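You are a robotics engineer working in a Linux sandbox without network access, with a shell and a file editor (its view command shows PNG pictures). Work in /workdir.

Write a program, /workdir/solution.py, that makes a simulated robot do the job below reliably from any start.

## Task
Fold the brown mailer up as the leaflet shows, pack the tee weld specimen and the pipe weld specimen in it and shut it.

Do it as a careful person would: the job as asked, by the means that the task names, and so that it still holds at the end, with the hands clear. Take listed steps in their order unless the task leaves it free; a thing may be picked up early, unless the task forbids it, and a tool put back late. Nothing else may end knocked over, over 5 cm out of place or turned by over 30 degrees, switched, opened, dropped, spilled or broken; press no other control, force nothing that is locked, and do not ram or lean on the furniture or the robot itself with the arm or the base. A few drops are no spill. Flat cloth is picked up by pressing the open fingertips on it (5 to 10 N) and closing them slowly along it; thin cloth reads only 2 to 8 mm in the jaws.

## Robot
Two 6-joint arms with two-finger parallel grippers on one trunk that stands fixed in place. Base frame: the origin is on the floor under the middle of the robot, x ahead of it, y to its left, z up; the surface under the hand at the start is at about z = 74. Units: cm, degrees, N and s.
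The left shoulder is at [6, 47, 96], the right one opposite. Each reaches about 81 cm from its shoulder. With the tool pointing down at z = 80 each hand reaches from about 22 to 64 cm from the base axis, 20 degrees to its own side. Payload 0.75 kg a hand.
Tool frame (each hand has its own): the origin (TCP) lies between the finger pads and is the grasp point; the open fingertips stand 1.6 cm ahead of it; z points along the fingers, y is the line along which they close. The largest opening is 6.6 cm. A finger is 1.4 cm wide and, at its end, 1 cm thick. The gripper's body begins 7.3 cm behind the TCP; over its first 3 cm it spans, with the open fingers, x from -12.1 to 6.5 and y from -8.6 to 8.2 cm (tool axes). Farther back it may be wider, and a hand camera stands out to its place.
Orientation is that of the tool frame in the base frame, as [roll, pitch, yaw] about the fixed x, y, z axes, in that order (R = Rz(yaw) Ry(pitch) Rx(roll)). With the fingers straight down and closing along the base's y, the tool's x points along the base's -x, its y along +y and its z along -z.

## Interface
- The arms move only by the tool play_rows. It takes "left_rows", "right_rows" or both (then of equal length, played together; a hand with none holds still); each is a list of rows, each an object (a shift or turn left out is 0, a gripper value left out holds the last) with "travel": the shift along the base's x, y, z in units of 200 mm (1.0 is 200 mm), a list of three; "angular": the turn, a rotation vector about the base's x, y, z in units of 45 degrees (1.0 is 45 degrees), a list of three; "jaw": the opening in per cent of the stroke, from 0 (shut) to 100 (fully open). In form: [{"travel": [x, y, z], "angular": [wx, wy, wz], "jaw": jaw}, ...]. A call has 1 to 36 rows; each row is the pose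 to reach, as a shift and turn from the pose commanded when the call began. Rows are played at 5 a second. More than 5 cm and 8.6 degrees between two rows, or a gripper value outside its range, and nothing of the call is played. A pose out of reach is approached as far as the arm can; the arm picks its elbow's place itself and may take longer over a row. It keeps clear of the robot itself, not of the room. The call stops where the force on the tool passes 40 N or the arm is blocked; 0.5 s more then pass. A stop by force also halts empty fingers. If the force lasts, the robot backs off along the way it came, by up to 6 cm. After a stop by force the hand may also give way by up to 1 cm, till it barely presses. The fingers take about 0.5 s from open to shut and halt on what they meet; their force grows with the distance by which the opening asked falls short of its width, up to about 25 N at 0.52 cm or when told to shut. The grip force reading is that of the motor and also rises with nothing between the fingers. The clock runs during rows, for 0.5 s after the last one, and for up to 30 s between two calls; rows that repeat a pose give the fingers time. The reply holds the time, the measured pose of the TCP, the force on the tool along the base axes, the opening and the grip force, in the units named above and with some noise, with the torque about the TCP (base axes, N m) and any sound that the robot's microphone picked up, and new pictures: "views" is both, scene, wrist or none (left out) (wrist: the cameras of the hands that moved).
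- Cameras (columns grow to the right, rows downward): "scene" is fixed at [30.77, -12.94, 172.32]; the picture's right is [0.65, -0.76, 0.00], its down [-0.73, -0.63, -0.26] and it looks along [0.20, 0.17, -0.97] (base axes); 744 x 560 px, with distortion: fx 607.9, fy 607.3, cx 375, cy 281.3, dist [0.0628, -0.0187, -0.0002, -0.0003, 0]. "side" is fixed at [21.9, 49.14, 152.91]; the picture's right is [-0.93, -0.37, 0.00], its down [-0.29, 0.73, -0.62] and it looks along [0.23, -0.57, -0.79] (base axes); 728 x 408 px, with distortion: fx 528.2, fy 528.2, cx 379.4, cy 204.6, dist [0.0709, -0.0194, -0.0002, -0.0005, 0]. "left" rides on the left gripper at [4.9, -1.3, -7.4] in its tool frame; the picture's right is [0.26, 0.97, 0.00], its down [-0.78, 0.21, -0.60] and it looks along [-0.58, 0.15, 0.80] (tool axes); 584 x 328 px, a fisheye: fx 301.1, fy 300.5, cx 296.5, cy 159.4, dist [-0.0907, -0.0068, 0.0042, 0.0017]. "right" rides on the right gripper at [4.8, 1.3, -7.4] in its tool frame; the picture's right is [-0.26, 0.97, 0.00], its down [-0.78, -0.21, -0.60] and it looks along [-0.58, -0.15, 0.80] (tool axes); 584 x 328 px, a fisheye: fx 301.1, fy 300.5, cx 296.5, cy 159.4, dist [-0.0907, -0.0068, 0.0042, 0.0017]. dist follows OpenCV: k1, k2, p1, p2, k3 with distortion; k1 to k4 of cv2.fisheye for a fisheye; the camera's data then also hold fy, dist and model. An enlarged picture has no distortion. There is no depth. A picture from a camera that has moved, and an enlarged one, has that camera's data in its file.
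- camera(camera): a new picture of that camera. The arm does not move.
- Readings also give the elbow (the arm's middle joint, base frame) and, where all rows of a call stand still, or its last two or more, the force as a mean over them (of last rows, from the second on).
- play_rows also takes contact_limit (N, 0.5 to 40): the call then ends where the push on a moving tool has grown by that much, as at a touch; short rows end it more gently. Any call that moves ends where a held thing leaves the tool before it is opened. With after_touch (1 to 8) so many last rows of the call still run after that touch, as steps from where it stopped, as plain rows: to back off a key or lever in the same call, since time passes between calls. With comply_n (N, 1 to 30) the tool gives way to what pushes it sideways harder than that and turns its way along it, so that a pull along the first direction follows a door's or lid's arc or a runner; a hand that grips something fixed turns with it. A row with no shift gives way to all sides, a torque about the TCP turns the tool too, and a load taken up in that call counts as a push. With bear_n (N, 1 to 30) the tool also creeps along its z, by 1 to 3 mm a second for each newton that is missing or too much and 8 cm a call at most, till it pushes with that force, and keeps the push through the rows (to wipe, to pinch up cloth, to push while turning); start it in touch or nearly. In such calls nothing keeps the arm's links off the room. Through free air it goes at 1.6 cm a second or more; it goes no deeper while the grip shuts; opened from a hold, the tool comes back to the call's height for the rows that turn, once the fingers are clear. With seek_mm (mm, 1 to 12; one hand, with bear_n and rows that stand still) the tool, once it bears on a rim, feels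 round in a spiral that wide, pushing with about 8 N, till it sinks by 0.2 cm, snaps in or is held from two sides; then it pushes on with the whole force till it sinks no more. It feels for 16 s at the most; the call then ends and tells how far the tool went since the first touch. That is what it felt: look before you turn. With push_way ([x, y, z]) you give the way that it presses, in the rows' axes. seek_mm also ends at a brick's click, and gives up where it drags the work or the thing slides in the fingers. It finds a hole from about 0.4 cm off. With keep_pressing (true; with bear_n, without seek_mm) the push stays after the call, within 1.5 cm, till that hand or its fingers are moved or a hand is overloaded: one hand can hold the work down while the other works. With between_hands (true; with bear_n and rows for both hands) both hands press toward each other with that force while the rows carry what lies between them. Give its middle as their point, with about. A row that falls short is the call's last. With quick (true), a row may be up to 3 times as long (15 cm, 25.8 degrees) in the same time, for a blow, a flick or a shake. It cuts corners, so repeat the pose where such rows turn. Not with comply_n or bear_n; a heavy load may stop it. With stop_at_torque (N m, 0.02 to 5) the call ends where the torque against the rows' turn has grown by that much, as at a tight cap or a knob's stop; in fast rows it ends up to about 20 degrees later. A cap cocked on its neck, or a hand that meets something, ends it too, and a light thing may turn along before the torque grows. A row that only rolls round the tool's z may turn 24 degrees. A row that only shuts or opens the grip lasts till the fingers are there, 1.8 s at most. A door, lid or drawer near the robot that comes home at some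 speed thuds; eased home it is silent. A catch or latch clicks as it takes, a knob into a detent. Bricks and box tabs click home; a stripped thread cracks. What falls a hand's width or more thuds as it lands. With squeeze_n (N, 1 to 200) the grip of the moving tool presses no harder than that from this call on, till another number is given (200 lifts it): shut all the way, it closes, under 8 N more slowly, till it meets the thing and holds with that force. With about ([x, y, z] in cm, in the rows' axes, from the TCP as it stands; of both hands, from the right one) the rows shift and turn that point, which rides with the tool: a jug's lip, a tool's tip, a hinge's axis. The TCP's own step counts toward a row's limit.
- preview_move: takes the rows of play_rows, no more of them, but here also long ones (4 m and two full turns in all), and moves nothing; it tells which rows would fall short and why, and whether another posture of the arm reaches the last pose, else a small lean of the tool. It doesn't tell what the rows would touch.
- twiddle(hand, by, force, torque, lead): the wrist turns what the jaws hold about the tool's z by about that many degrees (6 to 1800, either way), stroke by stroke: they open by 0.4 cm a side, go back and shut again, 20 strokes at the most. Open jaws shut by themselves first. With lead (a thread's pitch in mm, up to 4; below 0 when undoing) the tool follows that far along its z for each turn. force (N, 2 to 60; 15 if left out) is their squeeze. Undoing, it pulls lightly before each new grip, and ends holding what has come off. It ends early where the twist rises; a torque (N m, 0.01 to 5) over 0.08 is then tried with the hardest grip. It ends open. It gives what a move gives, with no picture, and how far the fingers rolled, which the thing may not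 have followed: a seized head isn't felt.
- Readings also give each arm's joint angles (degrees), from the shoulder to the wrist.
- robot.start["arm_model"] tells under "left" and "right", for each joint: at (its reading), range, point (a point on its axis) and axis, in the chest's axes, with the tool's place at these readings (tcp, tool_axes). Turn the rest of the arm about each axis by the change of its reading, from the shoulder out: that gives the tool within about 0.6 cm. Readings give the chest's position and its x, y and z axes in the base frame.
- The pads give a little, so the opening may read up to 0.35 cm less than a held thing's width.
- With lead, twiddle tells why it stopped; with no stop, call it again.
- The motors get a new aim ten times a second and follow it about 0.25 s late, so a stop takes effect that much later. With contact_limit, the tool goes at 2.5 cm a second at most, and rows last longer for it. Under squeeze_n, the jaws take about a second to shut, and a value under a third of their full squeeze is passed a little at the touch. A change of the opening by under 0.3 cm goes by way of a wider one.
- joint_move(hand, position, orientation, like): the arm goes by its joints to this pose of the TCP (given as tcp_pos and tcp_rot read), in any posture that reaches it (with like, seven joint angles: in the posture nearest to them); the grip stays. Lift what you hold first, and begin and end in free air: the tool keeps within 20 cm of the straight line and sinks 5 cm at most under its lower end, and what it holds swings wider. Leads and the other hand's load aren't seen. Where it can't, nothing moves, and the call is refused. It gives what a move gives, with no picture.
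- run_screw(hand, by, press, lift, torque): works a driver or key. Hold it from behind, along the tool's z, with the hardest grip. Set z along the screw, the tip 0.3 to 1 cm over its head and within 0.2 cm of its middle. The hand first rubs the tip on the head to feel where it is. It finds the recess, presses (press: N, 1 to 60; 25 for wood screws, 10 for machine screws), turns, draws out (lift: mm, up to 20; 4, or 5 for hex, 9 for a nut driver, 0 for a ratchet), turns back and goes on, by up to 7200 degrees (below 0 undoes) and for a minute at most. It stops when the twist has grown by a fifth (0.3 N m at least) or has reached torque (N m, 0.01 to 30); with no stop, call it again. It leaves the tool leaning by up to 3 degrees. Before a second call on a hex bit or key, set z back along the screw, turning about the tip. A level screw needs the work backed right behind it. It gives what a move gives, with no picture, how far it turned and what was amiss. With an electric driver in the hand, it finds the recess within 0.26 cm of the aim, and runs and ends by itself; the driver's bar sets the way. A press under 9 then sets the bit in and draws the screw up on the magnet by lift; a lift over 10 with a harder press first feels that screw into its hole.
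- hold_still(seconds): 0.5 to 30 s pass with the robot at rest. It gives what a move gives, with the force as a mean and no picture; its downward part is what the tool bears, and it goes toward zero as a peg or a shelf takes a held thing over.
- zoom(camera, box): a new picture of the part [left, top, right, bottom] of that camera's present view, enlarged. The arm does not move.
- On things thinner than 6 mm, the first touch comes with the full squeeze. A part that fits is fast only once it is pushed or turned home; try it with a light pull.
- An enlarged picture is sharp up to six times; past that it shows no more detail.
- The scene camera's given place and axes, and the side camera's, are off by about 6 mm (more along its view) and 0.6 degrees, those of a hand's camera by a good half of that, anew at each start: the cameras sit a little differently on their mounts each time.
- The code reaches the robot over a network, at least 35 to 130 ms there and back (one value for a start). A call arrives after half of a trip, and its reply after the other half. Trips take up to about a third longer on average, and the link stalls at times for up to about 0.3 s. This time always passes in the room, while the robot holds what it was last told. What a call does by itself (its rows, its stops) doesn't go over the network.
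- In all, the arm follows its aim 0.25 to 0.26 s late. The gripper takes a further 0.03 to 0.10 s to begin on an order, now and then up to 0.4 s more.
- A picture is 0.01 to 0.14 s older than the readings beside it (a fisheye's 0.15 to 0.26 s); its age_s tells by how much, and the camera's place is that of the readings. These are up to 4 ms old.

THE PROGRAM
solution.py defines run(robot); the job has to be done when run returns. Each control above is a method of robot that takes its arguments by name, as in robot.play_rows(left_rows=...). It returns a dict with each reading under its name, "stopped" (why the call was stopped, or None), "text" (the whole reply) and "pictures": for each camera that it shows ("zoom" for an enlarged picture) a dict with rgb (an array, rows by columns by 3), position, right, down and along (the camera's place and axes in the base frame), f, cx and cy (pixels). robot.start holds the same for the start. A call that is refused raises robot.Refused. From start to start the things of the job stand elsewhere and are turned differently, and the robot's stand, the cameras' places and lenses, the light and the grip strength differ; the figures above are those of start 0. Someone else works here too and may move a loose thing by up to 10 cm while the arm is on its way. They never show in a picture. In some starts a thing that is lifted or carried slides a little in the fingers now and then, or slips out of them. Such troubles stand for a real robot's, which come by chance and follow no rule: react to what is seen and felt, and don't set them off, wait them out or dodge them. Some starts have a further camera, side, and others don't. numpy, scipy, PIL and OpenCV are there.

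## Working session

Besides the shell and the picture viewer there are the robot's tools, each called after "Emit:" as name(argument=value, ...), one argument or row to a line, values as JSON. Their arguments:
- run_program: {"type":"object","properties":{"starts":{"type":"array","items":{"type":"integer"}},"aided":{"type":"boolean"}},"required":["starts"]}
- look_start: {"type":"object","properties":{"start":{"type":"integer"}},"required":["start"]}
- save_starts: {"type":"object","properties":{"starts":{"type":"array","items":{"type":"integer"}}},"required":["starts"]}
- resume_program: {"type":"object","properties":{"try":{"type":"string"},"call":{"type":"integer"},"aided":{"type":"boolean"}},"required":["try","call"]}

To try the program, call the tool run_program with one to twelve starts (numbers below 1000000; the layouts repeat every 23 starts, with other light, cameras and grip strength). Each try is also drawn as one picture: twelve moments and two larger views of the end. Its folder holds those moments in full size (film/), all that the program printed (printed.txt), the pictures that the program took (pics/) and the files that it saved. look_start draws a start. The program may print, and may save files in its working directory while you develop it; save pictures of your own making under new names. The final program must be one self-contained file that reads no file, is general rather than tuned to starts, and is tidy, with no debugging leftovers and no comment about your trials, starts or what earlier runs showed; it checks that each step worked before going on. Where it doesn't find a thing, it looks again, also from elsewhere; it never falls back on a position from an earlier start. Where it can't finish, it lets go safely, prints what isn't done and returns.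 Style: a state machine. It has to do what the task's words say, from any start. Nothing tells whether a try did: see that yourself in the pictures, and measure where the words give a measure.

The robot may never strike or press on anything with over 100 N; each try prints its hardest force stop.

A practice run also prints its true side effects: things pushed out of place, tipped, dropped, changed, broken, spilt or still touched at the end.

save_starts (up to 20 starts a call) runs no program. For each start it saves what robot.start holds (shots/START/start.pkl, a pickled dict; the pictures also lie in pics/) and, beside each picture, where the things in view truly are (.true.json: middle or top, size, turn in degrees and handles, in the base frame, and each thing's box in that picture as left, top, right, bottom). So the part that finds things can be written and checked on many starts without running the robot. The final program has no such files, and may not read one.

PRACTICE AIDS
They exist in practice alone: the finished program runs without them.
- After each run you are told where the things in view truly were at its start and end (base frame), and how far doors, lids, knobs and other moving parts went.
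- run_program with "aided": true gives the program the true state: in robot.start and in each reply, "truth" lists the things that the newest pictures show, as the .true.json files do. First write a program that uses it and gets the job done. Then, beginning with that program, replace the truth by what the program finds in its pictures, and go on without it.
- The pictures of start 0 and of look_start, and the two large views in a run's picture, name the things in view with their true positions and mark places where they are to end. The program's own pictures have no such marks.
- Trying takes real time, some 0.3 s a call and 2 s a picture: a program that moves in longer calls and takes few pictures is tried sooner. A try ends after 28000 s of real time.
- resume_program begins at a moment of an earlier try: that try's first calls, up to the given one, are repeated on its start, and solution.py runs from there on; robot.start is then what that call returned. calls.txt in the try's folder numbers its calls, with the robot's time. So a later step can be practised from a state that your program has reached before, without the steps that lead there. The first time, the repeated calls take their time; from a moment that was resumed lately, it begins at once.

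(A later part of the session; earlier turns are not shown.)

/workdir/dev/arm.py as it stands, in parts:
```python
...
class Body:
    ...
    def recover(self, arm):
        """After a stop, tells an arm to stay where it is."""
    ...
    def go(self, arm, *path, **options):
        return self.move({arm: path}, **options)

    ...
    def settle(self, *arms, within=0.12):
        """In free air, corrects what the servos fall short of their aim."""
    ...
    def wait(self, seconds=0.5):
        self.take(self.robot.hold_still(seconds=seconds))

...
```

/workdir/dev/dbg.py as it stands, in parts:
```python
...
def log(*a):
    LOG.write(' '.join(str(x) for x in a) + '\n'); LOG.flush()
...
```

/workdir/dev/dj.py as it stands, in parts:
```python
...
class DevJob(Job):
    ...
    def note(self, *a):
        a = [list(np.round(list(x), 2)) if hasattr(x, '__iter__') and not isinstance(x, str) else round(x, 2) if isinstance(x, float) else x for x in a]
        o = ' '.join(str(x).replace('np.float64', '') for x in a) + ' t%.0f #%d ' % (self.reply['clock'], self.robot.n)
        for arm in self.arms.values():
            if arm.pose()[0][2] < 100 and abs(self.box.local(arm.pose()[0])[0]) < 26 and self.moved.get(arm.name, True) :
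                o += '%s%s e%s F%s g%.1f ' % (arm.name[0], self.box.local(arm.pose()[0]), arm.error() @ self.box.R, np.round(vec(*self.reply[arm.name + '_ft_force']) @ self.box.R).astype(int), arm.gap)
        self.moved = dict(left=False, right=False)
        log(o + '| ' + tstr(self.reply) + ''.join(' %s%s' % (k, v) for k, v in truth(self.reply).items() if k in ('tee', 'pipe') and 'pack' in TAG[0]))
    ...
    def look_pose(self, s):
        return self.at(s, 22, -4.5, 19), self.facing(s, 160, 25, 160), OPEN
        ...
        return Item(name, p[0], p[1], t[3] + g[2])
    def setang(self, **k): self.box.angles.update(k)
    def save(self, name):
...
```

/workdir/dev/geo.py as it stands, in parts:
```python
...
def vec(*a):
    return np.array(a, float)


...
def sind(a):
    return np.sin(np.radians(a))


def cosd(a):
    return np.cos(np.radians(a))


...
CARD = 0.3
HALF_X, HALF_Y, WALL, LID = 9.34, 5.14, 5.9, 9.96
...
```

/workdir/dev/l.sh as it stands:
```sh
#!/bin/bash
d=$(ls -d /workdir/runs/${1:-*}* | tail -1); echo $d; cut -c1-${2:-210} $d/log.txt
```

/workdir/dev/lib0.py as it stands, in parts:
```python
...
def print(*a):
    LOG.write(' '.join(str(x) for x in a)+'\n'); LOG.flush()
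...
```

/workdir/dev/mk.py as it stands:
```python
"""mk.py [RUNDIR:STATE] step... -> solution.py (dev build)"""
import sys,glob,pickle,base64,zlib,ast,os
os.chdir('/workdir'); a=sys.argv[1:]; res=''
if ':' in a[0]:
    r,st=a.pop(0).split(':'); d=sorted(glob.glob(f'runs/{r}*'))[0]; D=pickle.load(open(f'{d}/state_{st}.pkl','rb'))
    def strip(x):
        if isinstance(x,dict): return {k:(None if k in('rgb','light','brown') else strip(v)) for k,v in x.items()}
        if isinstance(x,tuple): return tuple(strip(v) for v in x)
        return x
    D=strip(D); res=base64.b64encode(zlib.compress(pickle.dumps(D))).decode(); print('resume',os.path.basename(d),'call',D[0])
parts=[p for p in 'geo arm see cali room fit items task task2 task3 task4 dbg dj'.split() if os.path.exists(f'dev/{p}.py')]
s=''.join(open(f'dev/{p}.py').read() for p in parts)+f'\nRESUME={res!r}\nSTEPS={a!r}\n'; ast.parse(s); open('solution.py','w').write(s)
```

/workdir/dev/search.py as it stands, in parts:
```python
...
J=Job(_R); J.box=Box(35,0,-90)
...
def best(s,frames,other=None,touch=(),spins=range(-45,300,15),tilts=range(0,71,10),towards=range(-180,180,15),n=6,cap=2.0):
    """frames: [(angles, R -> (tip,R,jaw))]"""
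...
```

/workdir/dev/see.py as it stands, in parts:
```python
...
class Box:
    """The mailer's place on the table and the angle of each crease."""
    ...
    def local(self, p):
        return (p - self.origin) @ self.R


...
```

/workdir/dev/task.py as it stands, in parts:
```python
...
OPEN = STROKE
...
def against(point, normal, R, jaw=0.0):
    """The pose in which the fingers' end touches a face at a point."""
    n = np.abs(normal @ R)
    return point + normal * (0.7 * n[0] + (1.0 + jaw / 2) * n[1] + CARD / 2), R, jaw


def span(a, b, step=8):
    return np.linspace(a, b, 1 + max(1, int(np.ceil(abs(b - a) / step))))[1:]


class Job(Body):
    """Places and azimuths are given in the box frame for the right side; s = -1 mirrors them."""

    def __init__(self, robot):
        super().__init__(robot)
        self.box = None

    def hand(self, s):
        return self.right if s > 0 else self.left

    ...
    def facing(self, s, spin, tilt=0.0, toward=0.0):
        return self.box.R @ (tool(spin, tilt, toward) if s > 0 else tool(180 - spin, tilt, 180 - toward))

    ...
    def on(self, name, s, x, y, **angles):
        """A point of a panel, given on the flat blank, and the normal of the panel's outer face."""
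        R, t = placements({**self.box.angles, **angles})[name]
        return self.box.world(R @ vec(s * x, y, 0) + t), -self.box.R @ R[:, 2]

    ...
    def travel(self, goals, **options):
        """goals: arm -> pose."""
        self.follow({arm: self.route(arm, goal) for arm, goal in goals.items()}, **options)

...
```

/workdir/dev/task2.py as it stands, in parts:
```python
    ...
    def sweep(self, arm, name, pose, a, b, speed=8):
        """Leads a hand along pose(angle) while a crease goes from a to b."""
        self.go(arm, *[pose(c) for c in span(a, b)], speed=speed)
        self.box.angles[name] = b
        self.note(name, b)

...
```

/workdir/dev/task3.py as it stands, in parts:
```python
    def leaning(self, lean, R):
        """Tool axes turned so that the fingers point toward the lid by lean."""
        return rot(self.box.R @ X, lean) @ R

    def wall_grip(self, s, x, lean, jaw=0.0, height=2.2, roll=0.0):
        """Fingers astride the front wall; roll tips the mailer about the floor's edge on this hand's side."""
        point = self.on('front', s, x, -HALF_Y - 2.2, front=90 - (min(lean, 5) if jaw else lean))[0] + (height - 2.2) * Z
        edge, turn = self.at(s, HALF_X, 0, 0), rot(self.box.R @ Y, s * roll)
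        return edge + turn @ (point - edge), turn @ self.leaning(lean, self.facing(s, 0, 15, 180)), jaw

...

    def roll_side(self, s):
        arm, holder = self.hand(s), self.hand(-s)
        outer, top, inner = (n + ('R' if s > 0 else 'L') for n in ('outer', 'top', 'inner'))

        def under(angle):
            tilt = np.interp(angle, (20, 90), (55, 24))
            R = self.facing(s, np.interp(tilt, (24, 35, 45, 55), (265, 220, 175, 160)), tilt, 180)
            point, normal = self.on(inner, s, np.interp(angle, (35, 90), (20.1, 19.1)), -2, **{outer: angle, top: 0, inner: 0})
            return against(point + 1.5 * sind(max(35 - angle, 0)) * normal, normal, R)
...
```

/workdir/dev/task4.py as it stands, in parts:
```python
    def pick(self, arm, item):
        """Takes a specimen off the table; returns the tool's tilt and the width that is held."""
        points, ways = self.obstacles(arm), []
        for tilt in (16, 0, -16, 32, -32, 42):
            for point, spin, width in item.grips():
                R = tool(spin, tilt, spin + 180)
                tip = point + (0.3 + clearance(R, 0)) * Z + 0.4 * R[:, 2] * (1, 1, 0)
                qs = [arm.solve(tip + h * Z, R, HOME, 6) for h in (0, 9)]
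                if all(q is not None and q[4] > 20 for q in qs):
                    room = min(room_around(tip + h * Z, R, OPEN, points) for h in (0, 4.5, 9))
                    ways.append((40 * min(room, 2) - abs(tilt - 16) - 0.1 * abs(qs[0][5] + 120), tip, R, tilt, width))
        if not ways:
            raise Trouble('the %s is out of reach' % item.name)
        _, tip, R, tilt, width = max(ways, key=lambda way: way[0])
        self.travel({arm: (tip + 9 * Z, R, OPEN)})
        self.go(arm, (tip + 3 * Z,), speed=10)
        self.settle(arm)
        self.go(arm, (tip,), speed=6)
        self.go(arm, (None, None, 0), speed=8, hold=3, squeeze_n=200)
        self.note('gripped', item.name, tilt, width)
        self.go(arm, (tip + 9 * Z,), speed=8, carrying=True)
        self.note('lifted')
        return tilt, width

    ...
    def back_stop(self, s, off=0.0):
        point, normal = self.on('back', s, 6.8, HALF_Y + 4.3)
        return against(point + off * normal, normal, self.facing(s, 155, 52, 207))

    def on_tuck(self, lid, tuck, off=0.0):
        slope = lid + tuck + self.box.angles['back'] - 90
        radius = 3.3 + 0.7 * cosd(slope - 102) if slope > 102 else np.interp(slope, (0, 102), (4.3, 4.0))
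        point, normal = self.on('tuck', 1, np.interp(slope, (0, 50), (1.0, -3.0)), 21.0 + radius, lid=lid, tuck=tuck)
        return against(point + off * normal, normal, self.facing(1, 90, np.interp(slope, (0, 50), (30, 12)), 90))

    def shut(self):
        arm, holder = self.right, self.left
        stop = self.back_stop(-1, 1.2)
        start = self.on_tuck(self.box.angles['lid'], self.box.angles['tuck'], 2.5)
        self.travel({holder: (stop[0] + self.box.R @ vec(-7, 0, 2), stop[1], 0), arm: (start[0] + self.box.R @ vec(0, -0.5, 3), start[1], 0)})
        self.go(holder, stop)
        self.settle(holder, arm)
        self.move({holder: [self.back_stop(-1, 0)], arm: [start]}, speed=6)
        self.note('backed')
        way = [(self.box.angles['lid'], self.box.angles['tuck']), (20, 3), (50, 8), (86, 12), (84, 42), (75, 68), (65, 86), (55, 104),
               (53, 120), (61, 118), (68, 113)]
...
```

```bash
cd /workdir && cat > dev/ll.py <<'E'
"""ll.py RUN [from-regex] : log with only the angles that changed"""
import sys,re,glob
d=sorted(glob.glob('/workdir/runs/%s*'%sys.argv[1]))[-1]; print(d); last={}; on=len(sys.argv)<3
for l in open(d+'/log.txt'):
    l=l.rstrip()
    def sub(m):
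        k,v=m.group(1),int(m.group(2))
        if k in last and abs(last[k]-v)<2: return ''
        last[k]=v; return m.group(0)
    l=re.sub(r' (\w+)=(-?\d+)\b',sub,l); l=re.sub(r' +',' ',l).replace('[ ','[').replace(' ]',']')
    if not on and re.search(sys.argv[2],l): on=True
    if on and len(sys.argv)>3 and re.search(sys.argv[3],l): break
    if on: print(l[:240])
E
python3 dev/ll.py ""
```

```text
/workdir/runs/041_start14
wall left t507 #252 r[5.67 -5.27 14.19] e[0.17 0.06 0.04] F[-10 5 -3] g4.0 | (36.8, 0.4, 74.1, -91.0, 0) front=85 back=82 fearR=88 wingR=3 fearL=87 bearL=85 outerL=51 topL=45 innerL=60
== done leave_wall_1_5.5 call 252 t 506.6
LOOK #257 (36.8, 0.4, 74.1, -91.0, 0) bearR=85
== done look call 257 t 514.1
wall held t529 #264 l[-5.04 -5.14 3.13] e[0.46 0.15 0.78] F[-5 -6 11] g0.3 r[22.32 -4.53 19.38] e[0.12 0.07 0.38] F[-3 3 -2] g6.6 | (37.1, 0.5, 74.4, -90.0, 3) front=89 bearL=97 outerL=55 topL=48 innerL=70
== done hold_wall_-1_5.5 call 264 t 529.0
lifted t534 #266 l[-5.57 -5.32 3.75] e[0.39 0.01 0.78] F[7 6 2] g0.3 r[24.28 -2.13 1.75] e[0.11 -0.13 0.27] F[2 -6 7] g0.0 | (36.9, 0.6, 76.0, -91.0, 10)
lowered t536 #268 l[-5.17 -5.12 3.13] e[0.33 0.21 0.79] F[-10 -8 12] g0.3 r[20.28 -2.11 1.48] e[0.11 -0.11 0.3] F[3 -5 5] g0.0 | (37.1, 0.7, 74.5, -89.0, 4) back=84 outerR=10 topR=5 innerR=4
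outerR 35 t538 #269 r[18.91 -1.93 5.65] e[0.18 0.07 0.15] F[1 0 -8] g0.0 | (37.1, 0.7, 74.5, -89.0, 4) outerR=28 topR=8 innerR=7
outerR 60 t541 #270 r[15.9 -1.75 8.63] e[0.33 0.25 0.18] F[1 1 -8] g0.0 | (37.2, 0.6, 74.5, -89.0, 4) outerR=51
outerR 75 t543 #271 r[13.57 -1.76 9.74] e[0.35 0.24 0.24] F[7 -6 2] g0.0 | (37.2, 0.6, 74.5, -90.0, 4) outerR=67 topR=6
outerR 90 t546 #272 r[10.77 -1.55 10.25] e[0.32 0.45 0.34] F[9 -7 1] g0.0 | (37.2, 0.6, 74.5, -90.0, 4) bearR=88 outerR=82 innerR=5
upright t547 #273 l[-5.1 -4.91 3.15] e[0.4 0.23 0.8] F[-7 -7 12] g0.2 | (37.2, 0.6, 74.1, -90.0, 0)
roll 45 t550 #274 r[9.3 -1.56 9.] e[0.01 0.36 0.56] F[8 -5 5] g3.5 | (37.2, 0.6, 74.1, -90.0, 0) fearR=90 bearR=90 outerR=90 topR=23 innerR=13
roll 85 t554 #275 r[8.22 -1.6 6.93] e[-0.08 0.3 0.51] F[7 -3 2] g4.9 | (37.2, 0.6, 74.1, -90.0, 0) topR=60
roll 172 t559 #276 r[8.32 -1.78 2.36] e[-0.38 0.22 1.11] F[0 0 17] g2.1 | (37.2, 0.6, 74.1, -90.0, 0) topR=95 innerR=65
home t561 #277 r[8.38 -1.78 2.36] e[-0.61 0.22 1.43] F[-1 -1 20] g2.0 | (37.2, 0.6, 74.1, -90.0, 0) topR=88 innerR=74
pinched t562 #278 r[8.39 -1.77 2.36] e[-0.6 0.23 1.43] F[0 -2 20] g2.0 | (37.2, 0.6, 74.1, -90.0, 0) innerR=76
let go t565 #279 r[9.09 -2.84 8.94] e[0.11 0.27 0.09] F[1 1 -8] g2.5 | (37.1, 0.5, 74.2, -90.0, 0) bearR=86 outerR=52 topR=53 innerR=41
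== done roll_side_1 call 279 t 565.3
wall left t568 #280 l[-5.22 -5.25 14.09] e[0.28 0.08 -0.06] F[9 6 -3] g4.0 | (38.2, 0.6, 74.1, -92.0, 0) front=85 topL=45 innerL=60
== done leave_wall_-1_5.5 call 280 t 567.8
LOOK #285 (38.2, 0.6, 74.1, -92.0, 0) bearL=85 outerL=52
== done look call 285 t 574.8
gripped tee 0 0.8 t588 #293 l[-21.31 -5.98 19.71] e[0.36 0.3 0.71] F[3 4 -1] g6.5 r[16.78 16.61 -0.06] e[0.12 -0.3 -0.36] F[7 -10 2] g0.7 | (38.2, 0.6, 74.1, -92.0, 0) tee(54.0, -17.1, 74.8, -37.0, 0) pipe(53.1, 17.1, 74.8, 166.0, 0)
lifted t590 #294 r[16.59 16.84 9.04] e[-0.07 -0.07 -0.26] F[-2 3 -8] g0.7 | (38.2, 0.6, 74.1, -92.0, 0) tee(54.2, -16.9, 83.9, -37.0, 0) pipe(53.1, 17.1, 74.8, 166.0, 0)
down t602 #298 r[3.38 0.19 1.53] e[0.18 -0.01 0.05] F[11 -6 3] g0.7 | (38.2, 0.6, 74.1, -92.0, 0) tee(38.6, -2.7, 76.6, 88.0, 16) pipe(53.1, 17.1, 74.8, 166.0, 0)
packed t607 #300 r[3.18 -1.79 10.56] e[-0.02 0.01 0.08] F[-1 0 -6] g1.8 | (38.2, 0.6, 74.1, -92.0, 0) tee(38.7, -2.7, 75.1, 87.0, 0) pipe(53.1, 17.1, 74.8, 166.0, 0)
== done pack_1_job.item_'tee' call 301 t 610.9
gripped pipe 16 4.2 t629 #309 l[-16.63 14.94 1.78] e[0.3 0.7 1.29] F[2 7 5] g0.0 r[22.08 -4.29 19.32] e[0.08 0.21 0.32] F[-3 4 -2] g6.6 | (38.2, 0.6, 74.1, -92.0, 0) tee(38.7, -2.7, 75.1, 87.0, 0) pipe(54.1, 15.5, 74.8, 168.0, 0)
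lifted t631 #310 l[-16.63 15.04 10.96] e[0.3 0.79 1.46] F[5 10 -5] g0.0 | (38.2, 0.6, 74.1, -92.0, 0) tee(38.7, -2.7, 75.1, 87.0, 0) pipe(54.1, 15.5, 74.8, 168.0, 0)
down t650 #317 l[-3.24 0.1 0.94] e[-0.04 -0.1 0.1] F[-7 -6 4] g0.0 | (38.2, 0.6, 74.1, -92.0, 0) tee(38.7, -2.7, 75.1, 87.0, 0) pipe(54.1, 15.5, 74.8, 168.0, 0)
packed t654 #319 l[-3.24 -1.67 9.79] e[-0.04 0.13 -0.05] F[10 6 -4] g5.2 | (38.2, 0.6, 74.1, -92.0, 0) outerL=43 tee(38.7, -2.7, 75.1, 87.0, 0) pipe(54.1, 15.5, 74.8, 168.0, 0)
== done pack_-1_job.item_'pipe' call 320 t 657.7
LOOK #325 (38.2, 0.6, 74.1, -92.0, 0)
== done look call 325 t 659.9
lid held t677 #334 l[-2.65 5.53 14.64] e[0.35 0.31 1.06] F[13 13 0] g0.2 r[22.12 -4.3 19.47] e[0.12 0.2 0.47] F[0 1 0] g6.6 | (39.1, 0.5, 74.2, -92.0, 0) back=90 lid=3
== done hold_lid_-1 call 334 t 677.0
wingR 45 t682 #337 r[12.5 4.63 12.35] e[0.85 1.34 0.47] F[-1 11 -4] g0.0 | (38.3, 0.6, 74.2, -93.0, 1) back=84 lid=9 wingR=24 topR=55
wingR 90 t684 #338 r[9.38 2.61 12.21] e[0.36 0.7 0.41] F[-4 8 -6] g0.0 | (38.7, 0.9, 74.2, -93.0, 1) wingR=80 outerR=57 topR=66 innerR=48
wingR 125 t686 #339 r[7.48 2.81 12.16] e[0.47 0.45 0.33] F[9 -7 3] g0.0 | (38.9, 0.9, 74.2, -92.0, 0) back=87 lid=7 wingR=111 outerR=59
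wingR 162 t687 #340 r[6.24 3.89 12.1] e[0.6 0.7 0.23] F[10 -6 5] g0.0 | (39.7, 1.2, 74.2, -91.0, 0) back=89 lid=4 wingR=134
held t694 #341 | (39.8, 1.3, 74.3, -91.0, 1) wingR=137
wingR 80 t697 #342 r[9.73 2.24 12.2] e[0.06 0.23 0.39] F[3 -6 4] g0.0 | (39.4, 0.9, 74.3, -92.0, 1) wingR=82 outerR=54
let go t698 #343 r[19.94 0.39 14.34] e[-0.06 0.39 0.34] F[-5 7 -6] g0.0 | (39.4, 0.8, 74.3, -92.0, 1)
== done fold_wing_1 call 343 t 698.3
== done leave_lid_-1 call 344 t 701.1
LOOK #349 (39.4, 0.8, 74.1, -91.0, 0) wingR=80
== done look call 349 t 707.6
lid held t725 #358 l[-21.63 -4.95 19.73] e[0.23 0.36 0.73] F[4 7 1] g6.5 r[3.03 5. 13.74] e[0.03 0.22 0.14] F[0 0 4] g0.2 | (39.6, 0.9, 74.2, -91.0, 0)
== done hold_lid_1 call 358 t 724.6
wingL 45 t730 #361 l[-12.56 4.48 12.71] e[-0.91 1.62 0.81] F[-1 14 -6] g0.0 | (39.1, 0.8, 74.1, -89.0, 0) lid=6 wingL=14
wingL 90 t732 #362 l[-9.03 2.25 12.61] e[-0.01 0.78 0.79] F[1 9 -5] g0.0 | (39.0, 0.4, 74.2, -90.0, 0) back=82 lid=10 wingR=78 wingL=81 outerL=50 topL=50 innerL=67
wingL 125 t734 #363 l[-7.02 2.48 12.56] e[-0.01 0.55 0.71] F[-8 -8 4] g0.0 | (39.0, 0.5, 74.2, -90.0, 0) wingL=116 outerL=54
wingL 162 t735 #364 l[-5.86 3.49 12.51] e[-0.22 0.72 0.61] F[-8 -8 2] g0.0 | (39.1, 0.5, 74.2, -91.0, 0) wingL=154 outerL=52 topL=45 innerL=60
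held t742 #365 | (39.1, 0.5, 74.2, -91.0, 0)
wingL 80 t745 #366 l[-9.38 1.83 12.49] e[0.3 0.25 0.66] F[-3 -8 4] g0.0 | (39.1, 0.5, 74.1, -91.0, 0) wingL=92 outerL=46
let go t746 #367 l[-19.57 0.5 14.69] e[0.43 0.5 0.69] F[3 8 -6] g0.0 | (39.1, 0.6, 74.1, -91.0, 0)
== done fold_wing_-1 call 367 t 746.2
== done leave_lid_1 call 368 t 749.2
LOOK #373 (39.2, 0.5, 74.1, -92.0, 0) topR=63 wingL=90
== done look call 373 t 755.9
backed t770 #380 l[-6.87 7.17 4.38] e[-0.07 0.21 0.12] F[8 19 -8] g0.0 r[0.7 8.46 20.73] e[-0.03 -0.01 0.3] F[-23 14 3] g0.0 | (39.2, 0.5, 74.1, -92.0, 0)
tuck [(20.0), (3.0)] t771 #381 r[-0.21 3.29 20.11] e[0.08 0.07 0.08] F[20 -10 -4] g0.0 | (38.4, 0.7, 74.1, -89.0, 0) back=93 lid=5 bearR=88 bearL=88
tuck [(50.0), (8.0)] t774 #382 r[-2.44 -2.23 17.86] e[0.56 1.52 1.44] F[12 -5 8] g0.0 | (34.0, 2.0, 74.1, -72.0, 0) lid=9 tuck=3 innerR=50 outerL=44
!! #383 stopped in row 9 (right hand): the force on the tool passed its limit at 49 N (the readings are from after the stop); the commanded pose is now the measured one []
 {'left_ft_force': [-1.2, 1.1, 0.5], 'left_torque': [-0.02, 0.09, -0.05], 'left_gripper_force': 24.4, 'left_joint angles': [27.5, 60.5, 0.0, 56.5, 51.9, 78.2, -59.2], 'right_ft_force': [3.5, 9.9, 4.4], 'right_torque': [-0.15, 0.03, -0.06], 
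^^^^^^^^^^^^^^^^^^^^^^^^^^^^^^^^^^^^^^^^^^^^^^^^^^^^^^^^^^^^^^^^^^^^^^^^^^^^^^^^^^^^^^^^^^^
 File "solution.py", line 414, in go
 return self.move({arm: path}, **options)
 ~~~~~~~~~^^^^^^^^^^^^^^^^^^^^^^^^
 File "solution.py", line 411, in move
 return self.follow(self.plan(paths, speed), hold, **options)
 ~~~~~~~~~~~^^^^^^^^^^^^^^^^^^^^^^^^^^^^^^^^^^^^^^^^^^
 File "solution.py", line 426, in follow
 return self.play(steps, **options)
 ~~~~~~~~~^^^^^^^^^^^^^^^^^^
 File "solution.py", line 1334, in play
 return super().play(steps, **k)
 ~~~~~~~~~~~~^^^^^^^^^^^^
 File "solution.py", line 461, in play
 raise Trouble(stopped or 'a pose was out of reach')
<run_path>.Trouble: stopped in row 9 (right hand): the force on the tool passed its limit at 49 N (the readings are from after the stop); the commanded pose is now the measured one
```

```bash
cd /workdir && python3 - <<'E'
s=open('/workdir/dev/task3.py').read()
a=s.index("    def roll_side")
s=s[:a]+'''    def straighten_back(self, s):
        """Pushes the back wall upright from behind."""
        arm, start = self.hand(s), self.back_stop(s, 1.2)
        self.travel({arm: (start[0] + self.box.R @ vec(7 * s, 0, 1), start[1], 0)})
        self.go(arm, start)
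        self.box.angles['back'] = 95
        self.go(arm, self.back_stop(s), speed=4, hold=8)
        self.note('straightened')
        self.box.angles['back'] = 87
        self.go(arm, self.back_stop(s, 0.8), (start[0] + self.box.R @ vec(8 * s, 0, 1),), speed=12)
        self.note('left it')

    def under_side(self, s, angle):
        outer, top, inner = sided(s, 'outer', 'top', 'inner')
        tilt = np.interp(angle, (20, 90), (55, 24))
        R = self.facing(s, np.interp(tilt, (24, 35, 45, 55), (265, 220, 175, 160)), tilt, 180)
        point, normal = self.on(inner, s, np.interp(angle, (35, 90), (20.1, 19.1)), -2, **{outer: angle, top: 0, inner: 0})
        return against(point + 1.5 * sind(max(35 - angle, 0)) * normal, normal, R)

    def over_side(self, s, angle):
        outer, top, inner = sided(s, 'outer', 'top', 'inner')
        tilt = np.interp(angle, (0, 90, 165), (24, 14, 0))
        R = self.leaning(np.interp(angle, (0, 60), (0, 8)), self.facing(s, np.interp(angle, (0, 30), (265, 270)), tilt, 180))
        along = np.interp(angle, (0, 60, 135, 148, 180), (19.1, 19.0, 20.5, 20.5, 19.5))
        point, normal = self.on(inner, s, along, -2, **{outer: 90, top: angle / 2, inner: angle / 2})
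        n = np.abs(normal @ R)
        finger = point + normal * (0.7 * n[0] + 0.5 * n[1] + CARD / 2)
        out = R[:, 1] * np.sign(R[:, 1] @ self.box.R @ X * s)
        room = HALF_X + np.interp(angle, (75, 120, 160, 180), (1.6, 0.5, 0.4, 0.1)) - s * self.box.local(finger)[0]
        jaw = np.clip(room / cosd(tilt) - 0.5, 0, OPEN * min(angle / 50, 1))
        return finger + out * (0.5 + jaw / 2), R, jaw

    def raise_side(self, s, to=90):
        arm, holder, outer = self.hand(s), self.hand(-s), sided(s, 'outer')[0]
        now = max(self.box.angles[outer] - 8, 14)
        start = self.under_side(s, now)
        self.travel({arm: (start[0] + self.box.R @ vec(4 * s, 0, 0.3), start[1], 0)})
        if now == 14:
            self.go(holder, *[self.wall_grip(-s, 5.5, 4, roll=a) for a in (5, 10)], speed=8)
            self.note('lifted')
        self.go(arm, start, speed=8)
        if now == 14:
            self.go(holder, *[self.wall_grip(-s, 5.5, 4, roll=a) for a in (5, 0)], speed=6)
            self.note('lowered')
        self.sweep(arm, outer, lambda a: self.under_side(s, a), now, 60)
        self.sweep(arm, outer, lambda a: self.under_side(s, a), 60, to)

    def lower_side(self, s):
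        arm, outer = self.hand(s), sided(s, 'outer')[0]
        self.sweep(arm, outer, lambda a: self.under_side(s, a), self.box.angles[outer], 36, 14)
        self.box.angles[outer] = 45
        self.go(arm, (arm.aim[0] + self.box.R @ vec(4 * s, 0, 0),))
        self.note('side left')

    def roll_side(self, s):
        arm, holder = self.hand(s), self.hand(-s)
        top, inner, fear, bear = sided(s, 'top', 'inner', 'fear', 'bear')
        self.go(holder, self.wall_grip(-s, 5.5, 1), speed=6)
        self.box.angles.update({fear: 90, bear: 90})
        for a, b in ((0, 85), (85, 148), (148, 168), (168, 180)):
            self.go(arm, *[self.over_side(s, c) for c in span(a, b, 4)], speed=6)
            self.box.angles.update({top: b / 2, inner: b / 2})
            self.note('roll', b)
        self.go(arm, (None, None, 0), speed=4, hold=2, squeeze_n=7)
        self.note('pinched')
        self.go(arm, (arm.aim[0] - 1.2 * Z,), speed=2, hold=2)
        self.note('seated')
        self.go(arm, (None, None, 0), hold=6, squeeze_n=200)
        self.note('squeezed')
        self.go(arm, (None, None, 2.5), (arm.aim[0] - 8 * arm.aim[1][:, 2],), speed=8)
        self.note('let go')
        self.travel({arm: self.look_pose(s)})
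'''
s=s.replace("def wall_grip(self, s, x, lean, jaw=0.0, height=2.2, roll=0.0)","def wall_grip(self, s, x, lean, jaw=0.0, height=3.0, roll=0.0)")
open('/workdir/dev/task3.py','w').write(s)
s=open('/workdir/dev/task.py').read()
s=s.replace("class Job(Body):",'''def sided(s, *names):
    return [name + ('R' if s > 0 else 'L') for name in names]


class Job(Body):''')
open('/workdir/dev/task.py','w').write(s)
s=open('/workdir/dev/task4.py').read()
s=s.replace("        self.settle(arm)\n        self.go(arm, (tip,), speed=6)\n","        self.note('above')\n        self.settle(arm)\n        self.note('settled')\n        self.go(arm, (tip,), speed=6)\n")
open('/workdir/dev/task4.py','w').write(s)
s=open('/workdir/dev/dj.py').read()
s=s.replace("    def setang(","    def sync(self):\n        self.wait(); [self.recover(a) for a in self.arms.values()]\n    def setang(")
open('/workdir/dev/dj.py','w').write(s)
E
python3 dev/mk.py 040:look 'hold_wall(1,5.5)' 'raise_side(-1)' 'lower_side(-1)' 'leave_wall(1,5.5)' look 'hold_wall(-1,5.5)' 'straighten_back(1)' 'raise_side(1)' 'roll_side(1)' 'leave_wall(-1,5.5)' look 'hold_wall(1,5.5)' 'raise_side(-1)' 'roll_side(-1)' 'leave_wall(1,5.5)' look  && time python3 dev/mock.py 14 ; tail -3 w/mock/log.txt | cut -c1-200
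```

```text
resume 040_start14 call 230
calls 302 pictures 9 time 150

hold_wall(1,5.5): r.tip/front -0.1#234(0.4); 
raise_side(-1): r.tip/front -0.1#236(1.0); l.tip/innerL -0.5#239(0.8); 
lower_side(-1): r.root/front 0.0#241(0.1); r.tip/front -0.1#241(0.1); 
hold_wall(-1,5.5): l.bulky/innerL 0.3#251(0.8); l.root/front 0.0#252(0.4); l.tip/front -0.1#252(0.4); 
straighten_back(1): l.tip/front -0.1#253(0.1); l.root/front 0.0#253(0.1); l.bulky/innerL 0.3#253(0.1); r.rail/wingR -0.8#255(1.0); r.root/wingR 0.1#255(1.0); r.tip/back -0.1#255(1.0); 
raise_side(1): l.root/front 0.0#257(0.1); l.tip/front -0.1#258(1.0); l.bulky/innerL -0.6#258(1.0); r.tip/innerR -0.5#261(0.8); 
roll_side(1): l.root/front 0.0#263(0.5); l.tip/front -0.3#263(1.0); l.bulky/innerL 0.2#263(1.0); l.fish/r.rail 1.2#266(0.2); r.root/innerR -0.3#268(0.3); r.tip/innerR -0.3#268(0.3); r.root/outerR -0.4#269(0.4); r.root/topR -0.4#269(0.4); r.root/fearR -0.0#269(0.4); r.tip/fearR -0.0#269(0.4); r.tip/outerR -0.4#269(0.4); 
leave_wall(-1,5.5): l.bulky/innerL 0.3#273(0.1); 
hold_wall(1,5.5): r.root/front 0.0#282(0.4); 
raise_side(-1): r.root/front 0.0#283(0.1); 
roll_side(-1): r.root/front 0.0#287(0.5); r.tip/front -0.3#287(1.0); l.rail/r.fish 1.5#289(1.0); l.root/innerL -0.3#292(0.3); l.tip/innerL -0.3#292(0.3); l.root/outerL -0.4#293(0.4); l.root/topL -0.4#293(0.4); l.root/fearL -0.0#293(0.4); l.tip/fearL -0.0#293(0.4); l.tip/outerL -0.4#293(0.4); 
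== done leave_wall_1_5.5 call 297 t 143.50000000000006
LOOK #302 (36.5, -0.2, 74.1, -88.0, 0) front=86 back=87 fearR=90 bearR=90 wingR=3 outerR=90 topR=90 innerR=90 fearL=90 bearL=90 outerL=90 topL=90 innerL=90
== done look call 302 t 149.70000000000005
real	0m21.716s
user	0m20.345s
sys	0m0.374s
```

```bash
cd /workdir && cat > w/s1.py <<'E'
exec(open('/workdir/dev/search.py').read())
J.box=Box(37.3,0,-90); J.box.angles.update(front=88,back=85,**{n+h:88 for n in('fear','bear') for h in 'RL'})
def B(back,off,x,z):
    def f(R):
        p,n=J.on('back',1,x,HALF_Y+z,back=back); return against(p+off*n,n,R)
    return ({'back':back},f)
for x,z in ((7,4.3),(7.5,4.0)):
  best(1,[B(80,0.8,x,z),B(82,0,x,z),B(94,0,x,z)],None,('back',),spins=range(120,260,10),tilts=(50,58,65,72),towards=range(195,225,5),n=6,cap=3)
E
time python3 w/s1.py
```

```text
  0.9 tip/bearR@1 spin 180 tilt 72 toward 205 q2 63 q5 78 q6 -104
  0.8 tip/lid@1 spin 200 tilt 65 toward 210 q2 63 q5 78 q6 -114
  0.8 rai/table@0 spin 170 tilt 72 toward 200 q2 61 q5 74 q6 -102
  0.8 tip/bearR@2 spin 180 tilt 72 toward 200 q2 60 q5 74 q6 -112
  0.8 fis/table@0 spin 190 tilt 72 toward 205 q2 63 q5 78 q6 -114
  0.7 rai/wingR@1 spin 190 tilt 65 toward 210 q2 63 q5 78 q6 -104
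  0.8 tip/bearR@2 spin 190 tilt 65 toward 205 q2 60 q5 73 q6 -112
  0.8 tip/bearR@1 spin 180 tilt 65 toward 210 q2 63 q5 78 q6 -95
  0.8 tip/bearR@2 spin 190 tilt 65 toward 210 q2 63 q5 78 q6 -105
  0.8 tip/bearR@2 spin 200 tilt 65 toward 210 q2 63 q5 78 q6 -115
  0.8 tip/bearR@1 spin 180 tilt 72 toward 205 q2 63 q5 78 q6 -105
  0.7 tip/bearR@1 spin 180 tilt 65 toward 205 q2 60 q5 73 q6 -102
real	0m7.685s
user	0m7.415s
sys	0m0.146s
```

```bash
cd /workdir && sed -i "s/self.on('back', s, 6.8, HALF_Y + 4.3)/self.on('back', s, 7.3, HALF_Y + 4.1)/; s/self.facing(s, 155, 52, 207)/self.facing(s, 188, 65, 207)/; s/(1.0, -3.0))/(1.0, -3.5))/" dev/task4.py && sed -i "s/self.hand(s), self.back_stop(s, 1.2)/self.hand(s), self.back_stop(s, 1.0)/" dev/task3.py && sed -i "s/back_stop(-1, 1.2)/back_stop(-1, 1.0)/" dev/task4.py
python3 dev/mk.py 040:look 'hold_wall(1,5.5)' 'raise_side(-1)' 'lower_side(-1)' 'leave_wall(1,5.5)' look 'hold_wall(-1,5.5)' 'straighten_back(1)' 'raise_side(1)' 'roll_side(1)' 'leave_wall(-1,5.5)' look 'hold_wall(1,5.5)' 'raise_side(-1)' 'roll_side(-1)' 'leave_wall(1,5.5)' look "pack(1,job.item('tee'))" "pack(-1,job.item('pipe'))" look 'hold_lid(-1)' 'fold_wing(1)' 'leave_lid(-1)' look 'hold_lid(1)' 'fold_wing(-1)' 'leave_lid(1)' look shut look && python3 dev/mock.py 14 | grep -E "^(straigh|shut|pack|calls)" ; tail -2 w/mock/log.txt | cut -c1-200
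```

```text
resume 040_start14 call 230
calls 399 pictures 21 time 327
straighten_back(1): l.tip/front -0.1#253(0.1); l.root/front 0.0#253(0.1); l.bulky/innerL 0.3#253(0.1); r.tip/back -0.2#255(1.0); 
LOOK #399 (36.5, -0.2, 74.1, -88.0, 0) front=86 back=87 lid=96 tuck=95 fearR=90 bearR=90 wingR=92 outerR=90 topR=90 innerR=90 fearL=90 bearL=90 wingL=92 outerL=90 topL=90 innerL=90
== done look call 399 t 327.30000000000007
```

Emit:
resume_program(
  try="040_start14",
  call=230,
  aided=true,
)

```text
start 14: the program ran to its end; ended at 810 s after 163 calls; force stops 1, the hardest at 45 N; side effects: lab box flap is still touched; picture: runs/042_start14/film.png
truly, at the start (base frame, cm): brown mailer middle [36.5, -0.2, 74.1], turned -88.0 degrees; tee weld specimen middle [54.1, -17.2, 74.8], turned -37.0 degrees; brown mailer inside top [36.9, -0.1, 74.3], turned -88.0 degrees; pipe weld specimen middle [53.1, 17.1, 74.8], turned 166.0 degrees; brown mailer left outer wall middle [36.0, 12.1, 74.1], turned to -0.0 degrees (shut 90.0, open 0.0); brown mailer left wall top middle [35.9, 15.4, 74.1], turned to -0.0 degrees (shut 90.0, open 0.0); brown mailer left back ear middle [44.0, 11.4, 74.1], turned to 0.0 degrees (shut 90.0, open 0.0); brown mailer left inner wall middle [35.8, 18.6, 74.1], turned to -0.0 degrees (shut 90.0, open 0.0); brown mailer left front ear middle [28.1, 10.8, 74.1], turned to -0.0 degrees (shut 90.0, open 0.0); brown mailer left lid wing middle [52.2, 10.8, 74.1], turned to 0.0 degrees (shut 90.0, open 0.0); brown mailer back wall middle [44.6, 0.2, 74.1], turned to -0.0 degrees (shut 90.0, open 0.0); brown mailer front wall middle [28.5, -0.5, 74.1], turned to -0.0 degrees (shut 90.0, open 0.0); brown mailer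 right front ear middle [29.0, -11.7, 74.1], turned to -0.0 degrees (shut 90.0, open 0.0); brown mailer right wall top middle [37.1, -15.7, 74.1], turned to -0.0 degrees (shut 90.0, open 0.0); brown mailer right inner wall middle [37.3, -18.9, 74.1], turned to -0.0 degrees (shut 90.0, open 0.0); brown mailer lid middle [52.6, 0.5, 74.1], turned to -0.0 degrees (shut 90.0, open 0.0)
truly, at the end (base frame, cm): brown mailer middle [31.5, 2.8, 74.1], turned -77.0 degrees; tee weld specimen middle [32.8, -0.3, 75.1], turned 102.0 degrees; brown mailer inside top [31.9, 2.9, 74.3], turned -77.0 degrees; pipe weld specimen middle [30.5, 5.7, 75.1], turned -47.0 degrees; brown mailer tuck flap middle [32.1, 2.9, 91.8], turned to 9.4 degrees (shut 90.0, open 0.0); brown mailer lid middle [34.8, 3.5, 84.8], turned to 17.2 degrees (shut 90.0, open 0.0); brown mailer back wall middle [36.4, 3.9, 77.1], turned to 91.3 degrees (shut 90.0, open 0.0); brown mailer left lid wing middle [31.0, 11.2, 84.1], turned to 87.3 degrees (shut 90.0, open 0.0); brown mailer right lid wing middle [34.7, -5.2, 84.1], turned to 82.9 degrees (shut 90.0, open 0.0); brown mailer left wall top middle [29.5, 11.6, 80.1], turned to 84.6 degrees (shut 90.0, open 0.0); brown mailer left inner wall middle [29.5, 11.2, 77.2], turned to 94.6 degrees (shut 90.0, open 0.0); brown mailer left outer wall middle [29.4, 11.9, 77.1], turned to 89.5 degrees (shut 90.0, open 0.0); brown mailer right inner wall middle [33.7, -7.0, 79.8], turned to 81.6 degrees (shut 90.0, open 0.0); brown mailer front wall middle [26.4, 1.6, 77.1], turned to 89.1 degrees (shut 90.0, open 0.0); brown mailer right back ear middle [36.2, -5.4, 76.9], turned to 88.5 degrees (shut 90.0, open 0.0); brown mailer left front ear middle [26.6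, 10.9, 77.0], turned to 89.4 degrees (shut 90.0, open 0.0)
truly, parts that move: brown mailer left outer wall turns from 90 (shut) to 0 (open) degrees: -0 at the start, -0 to 90.4 on the way, 89.5 at the end; brown mailer left wall top turns from 90 (shut) to 0 (open) degrees: -0 at the start, -0.6 to 95.5 on the way, 84.6 at the end; brown mailer left back ear turns from 90 (shut) to 0 (open) degrees: 0 at the start, -8.7 to 144.4 on the way, 89.5 at the end; brown mailer left inner wall turns from 90 (shut) to 0 (open) degrees: -0 at the start, -0 to 110.3 on the way, 94.6 at the end; brown mailer left front ear turns from 90 (shut) to 0 (open) degrees: -0 at the start, -0.9 to 148.3 on the way, 89.4 at the end; brown mailer left lid wing turns from 90 (shut) to 0 (open) degrees: 0 at the start, 0 to 149.1 on the way, 87.3 at the end; brown mailer back wall turns from 90 (shut) to 0 (open) degrees: -0 at the start, -0 to 91.3 on the way, 91.3 at the end; brown mailer front wall turns from 90 (shut) to 0 (open) degrees: -0 at the start, -0 to 89.1 on the way, 89.1 at the end
```

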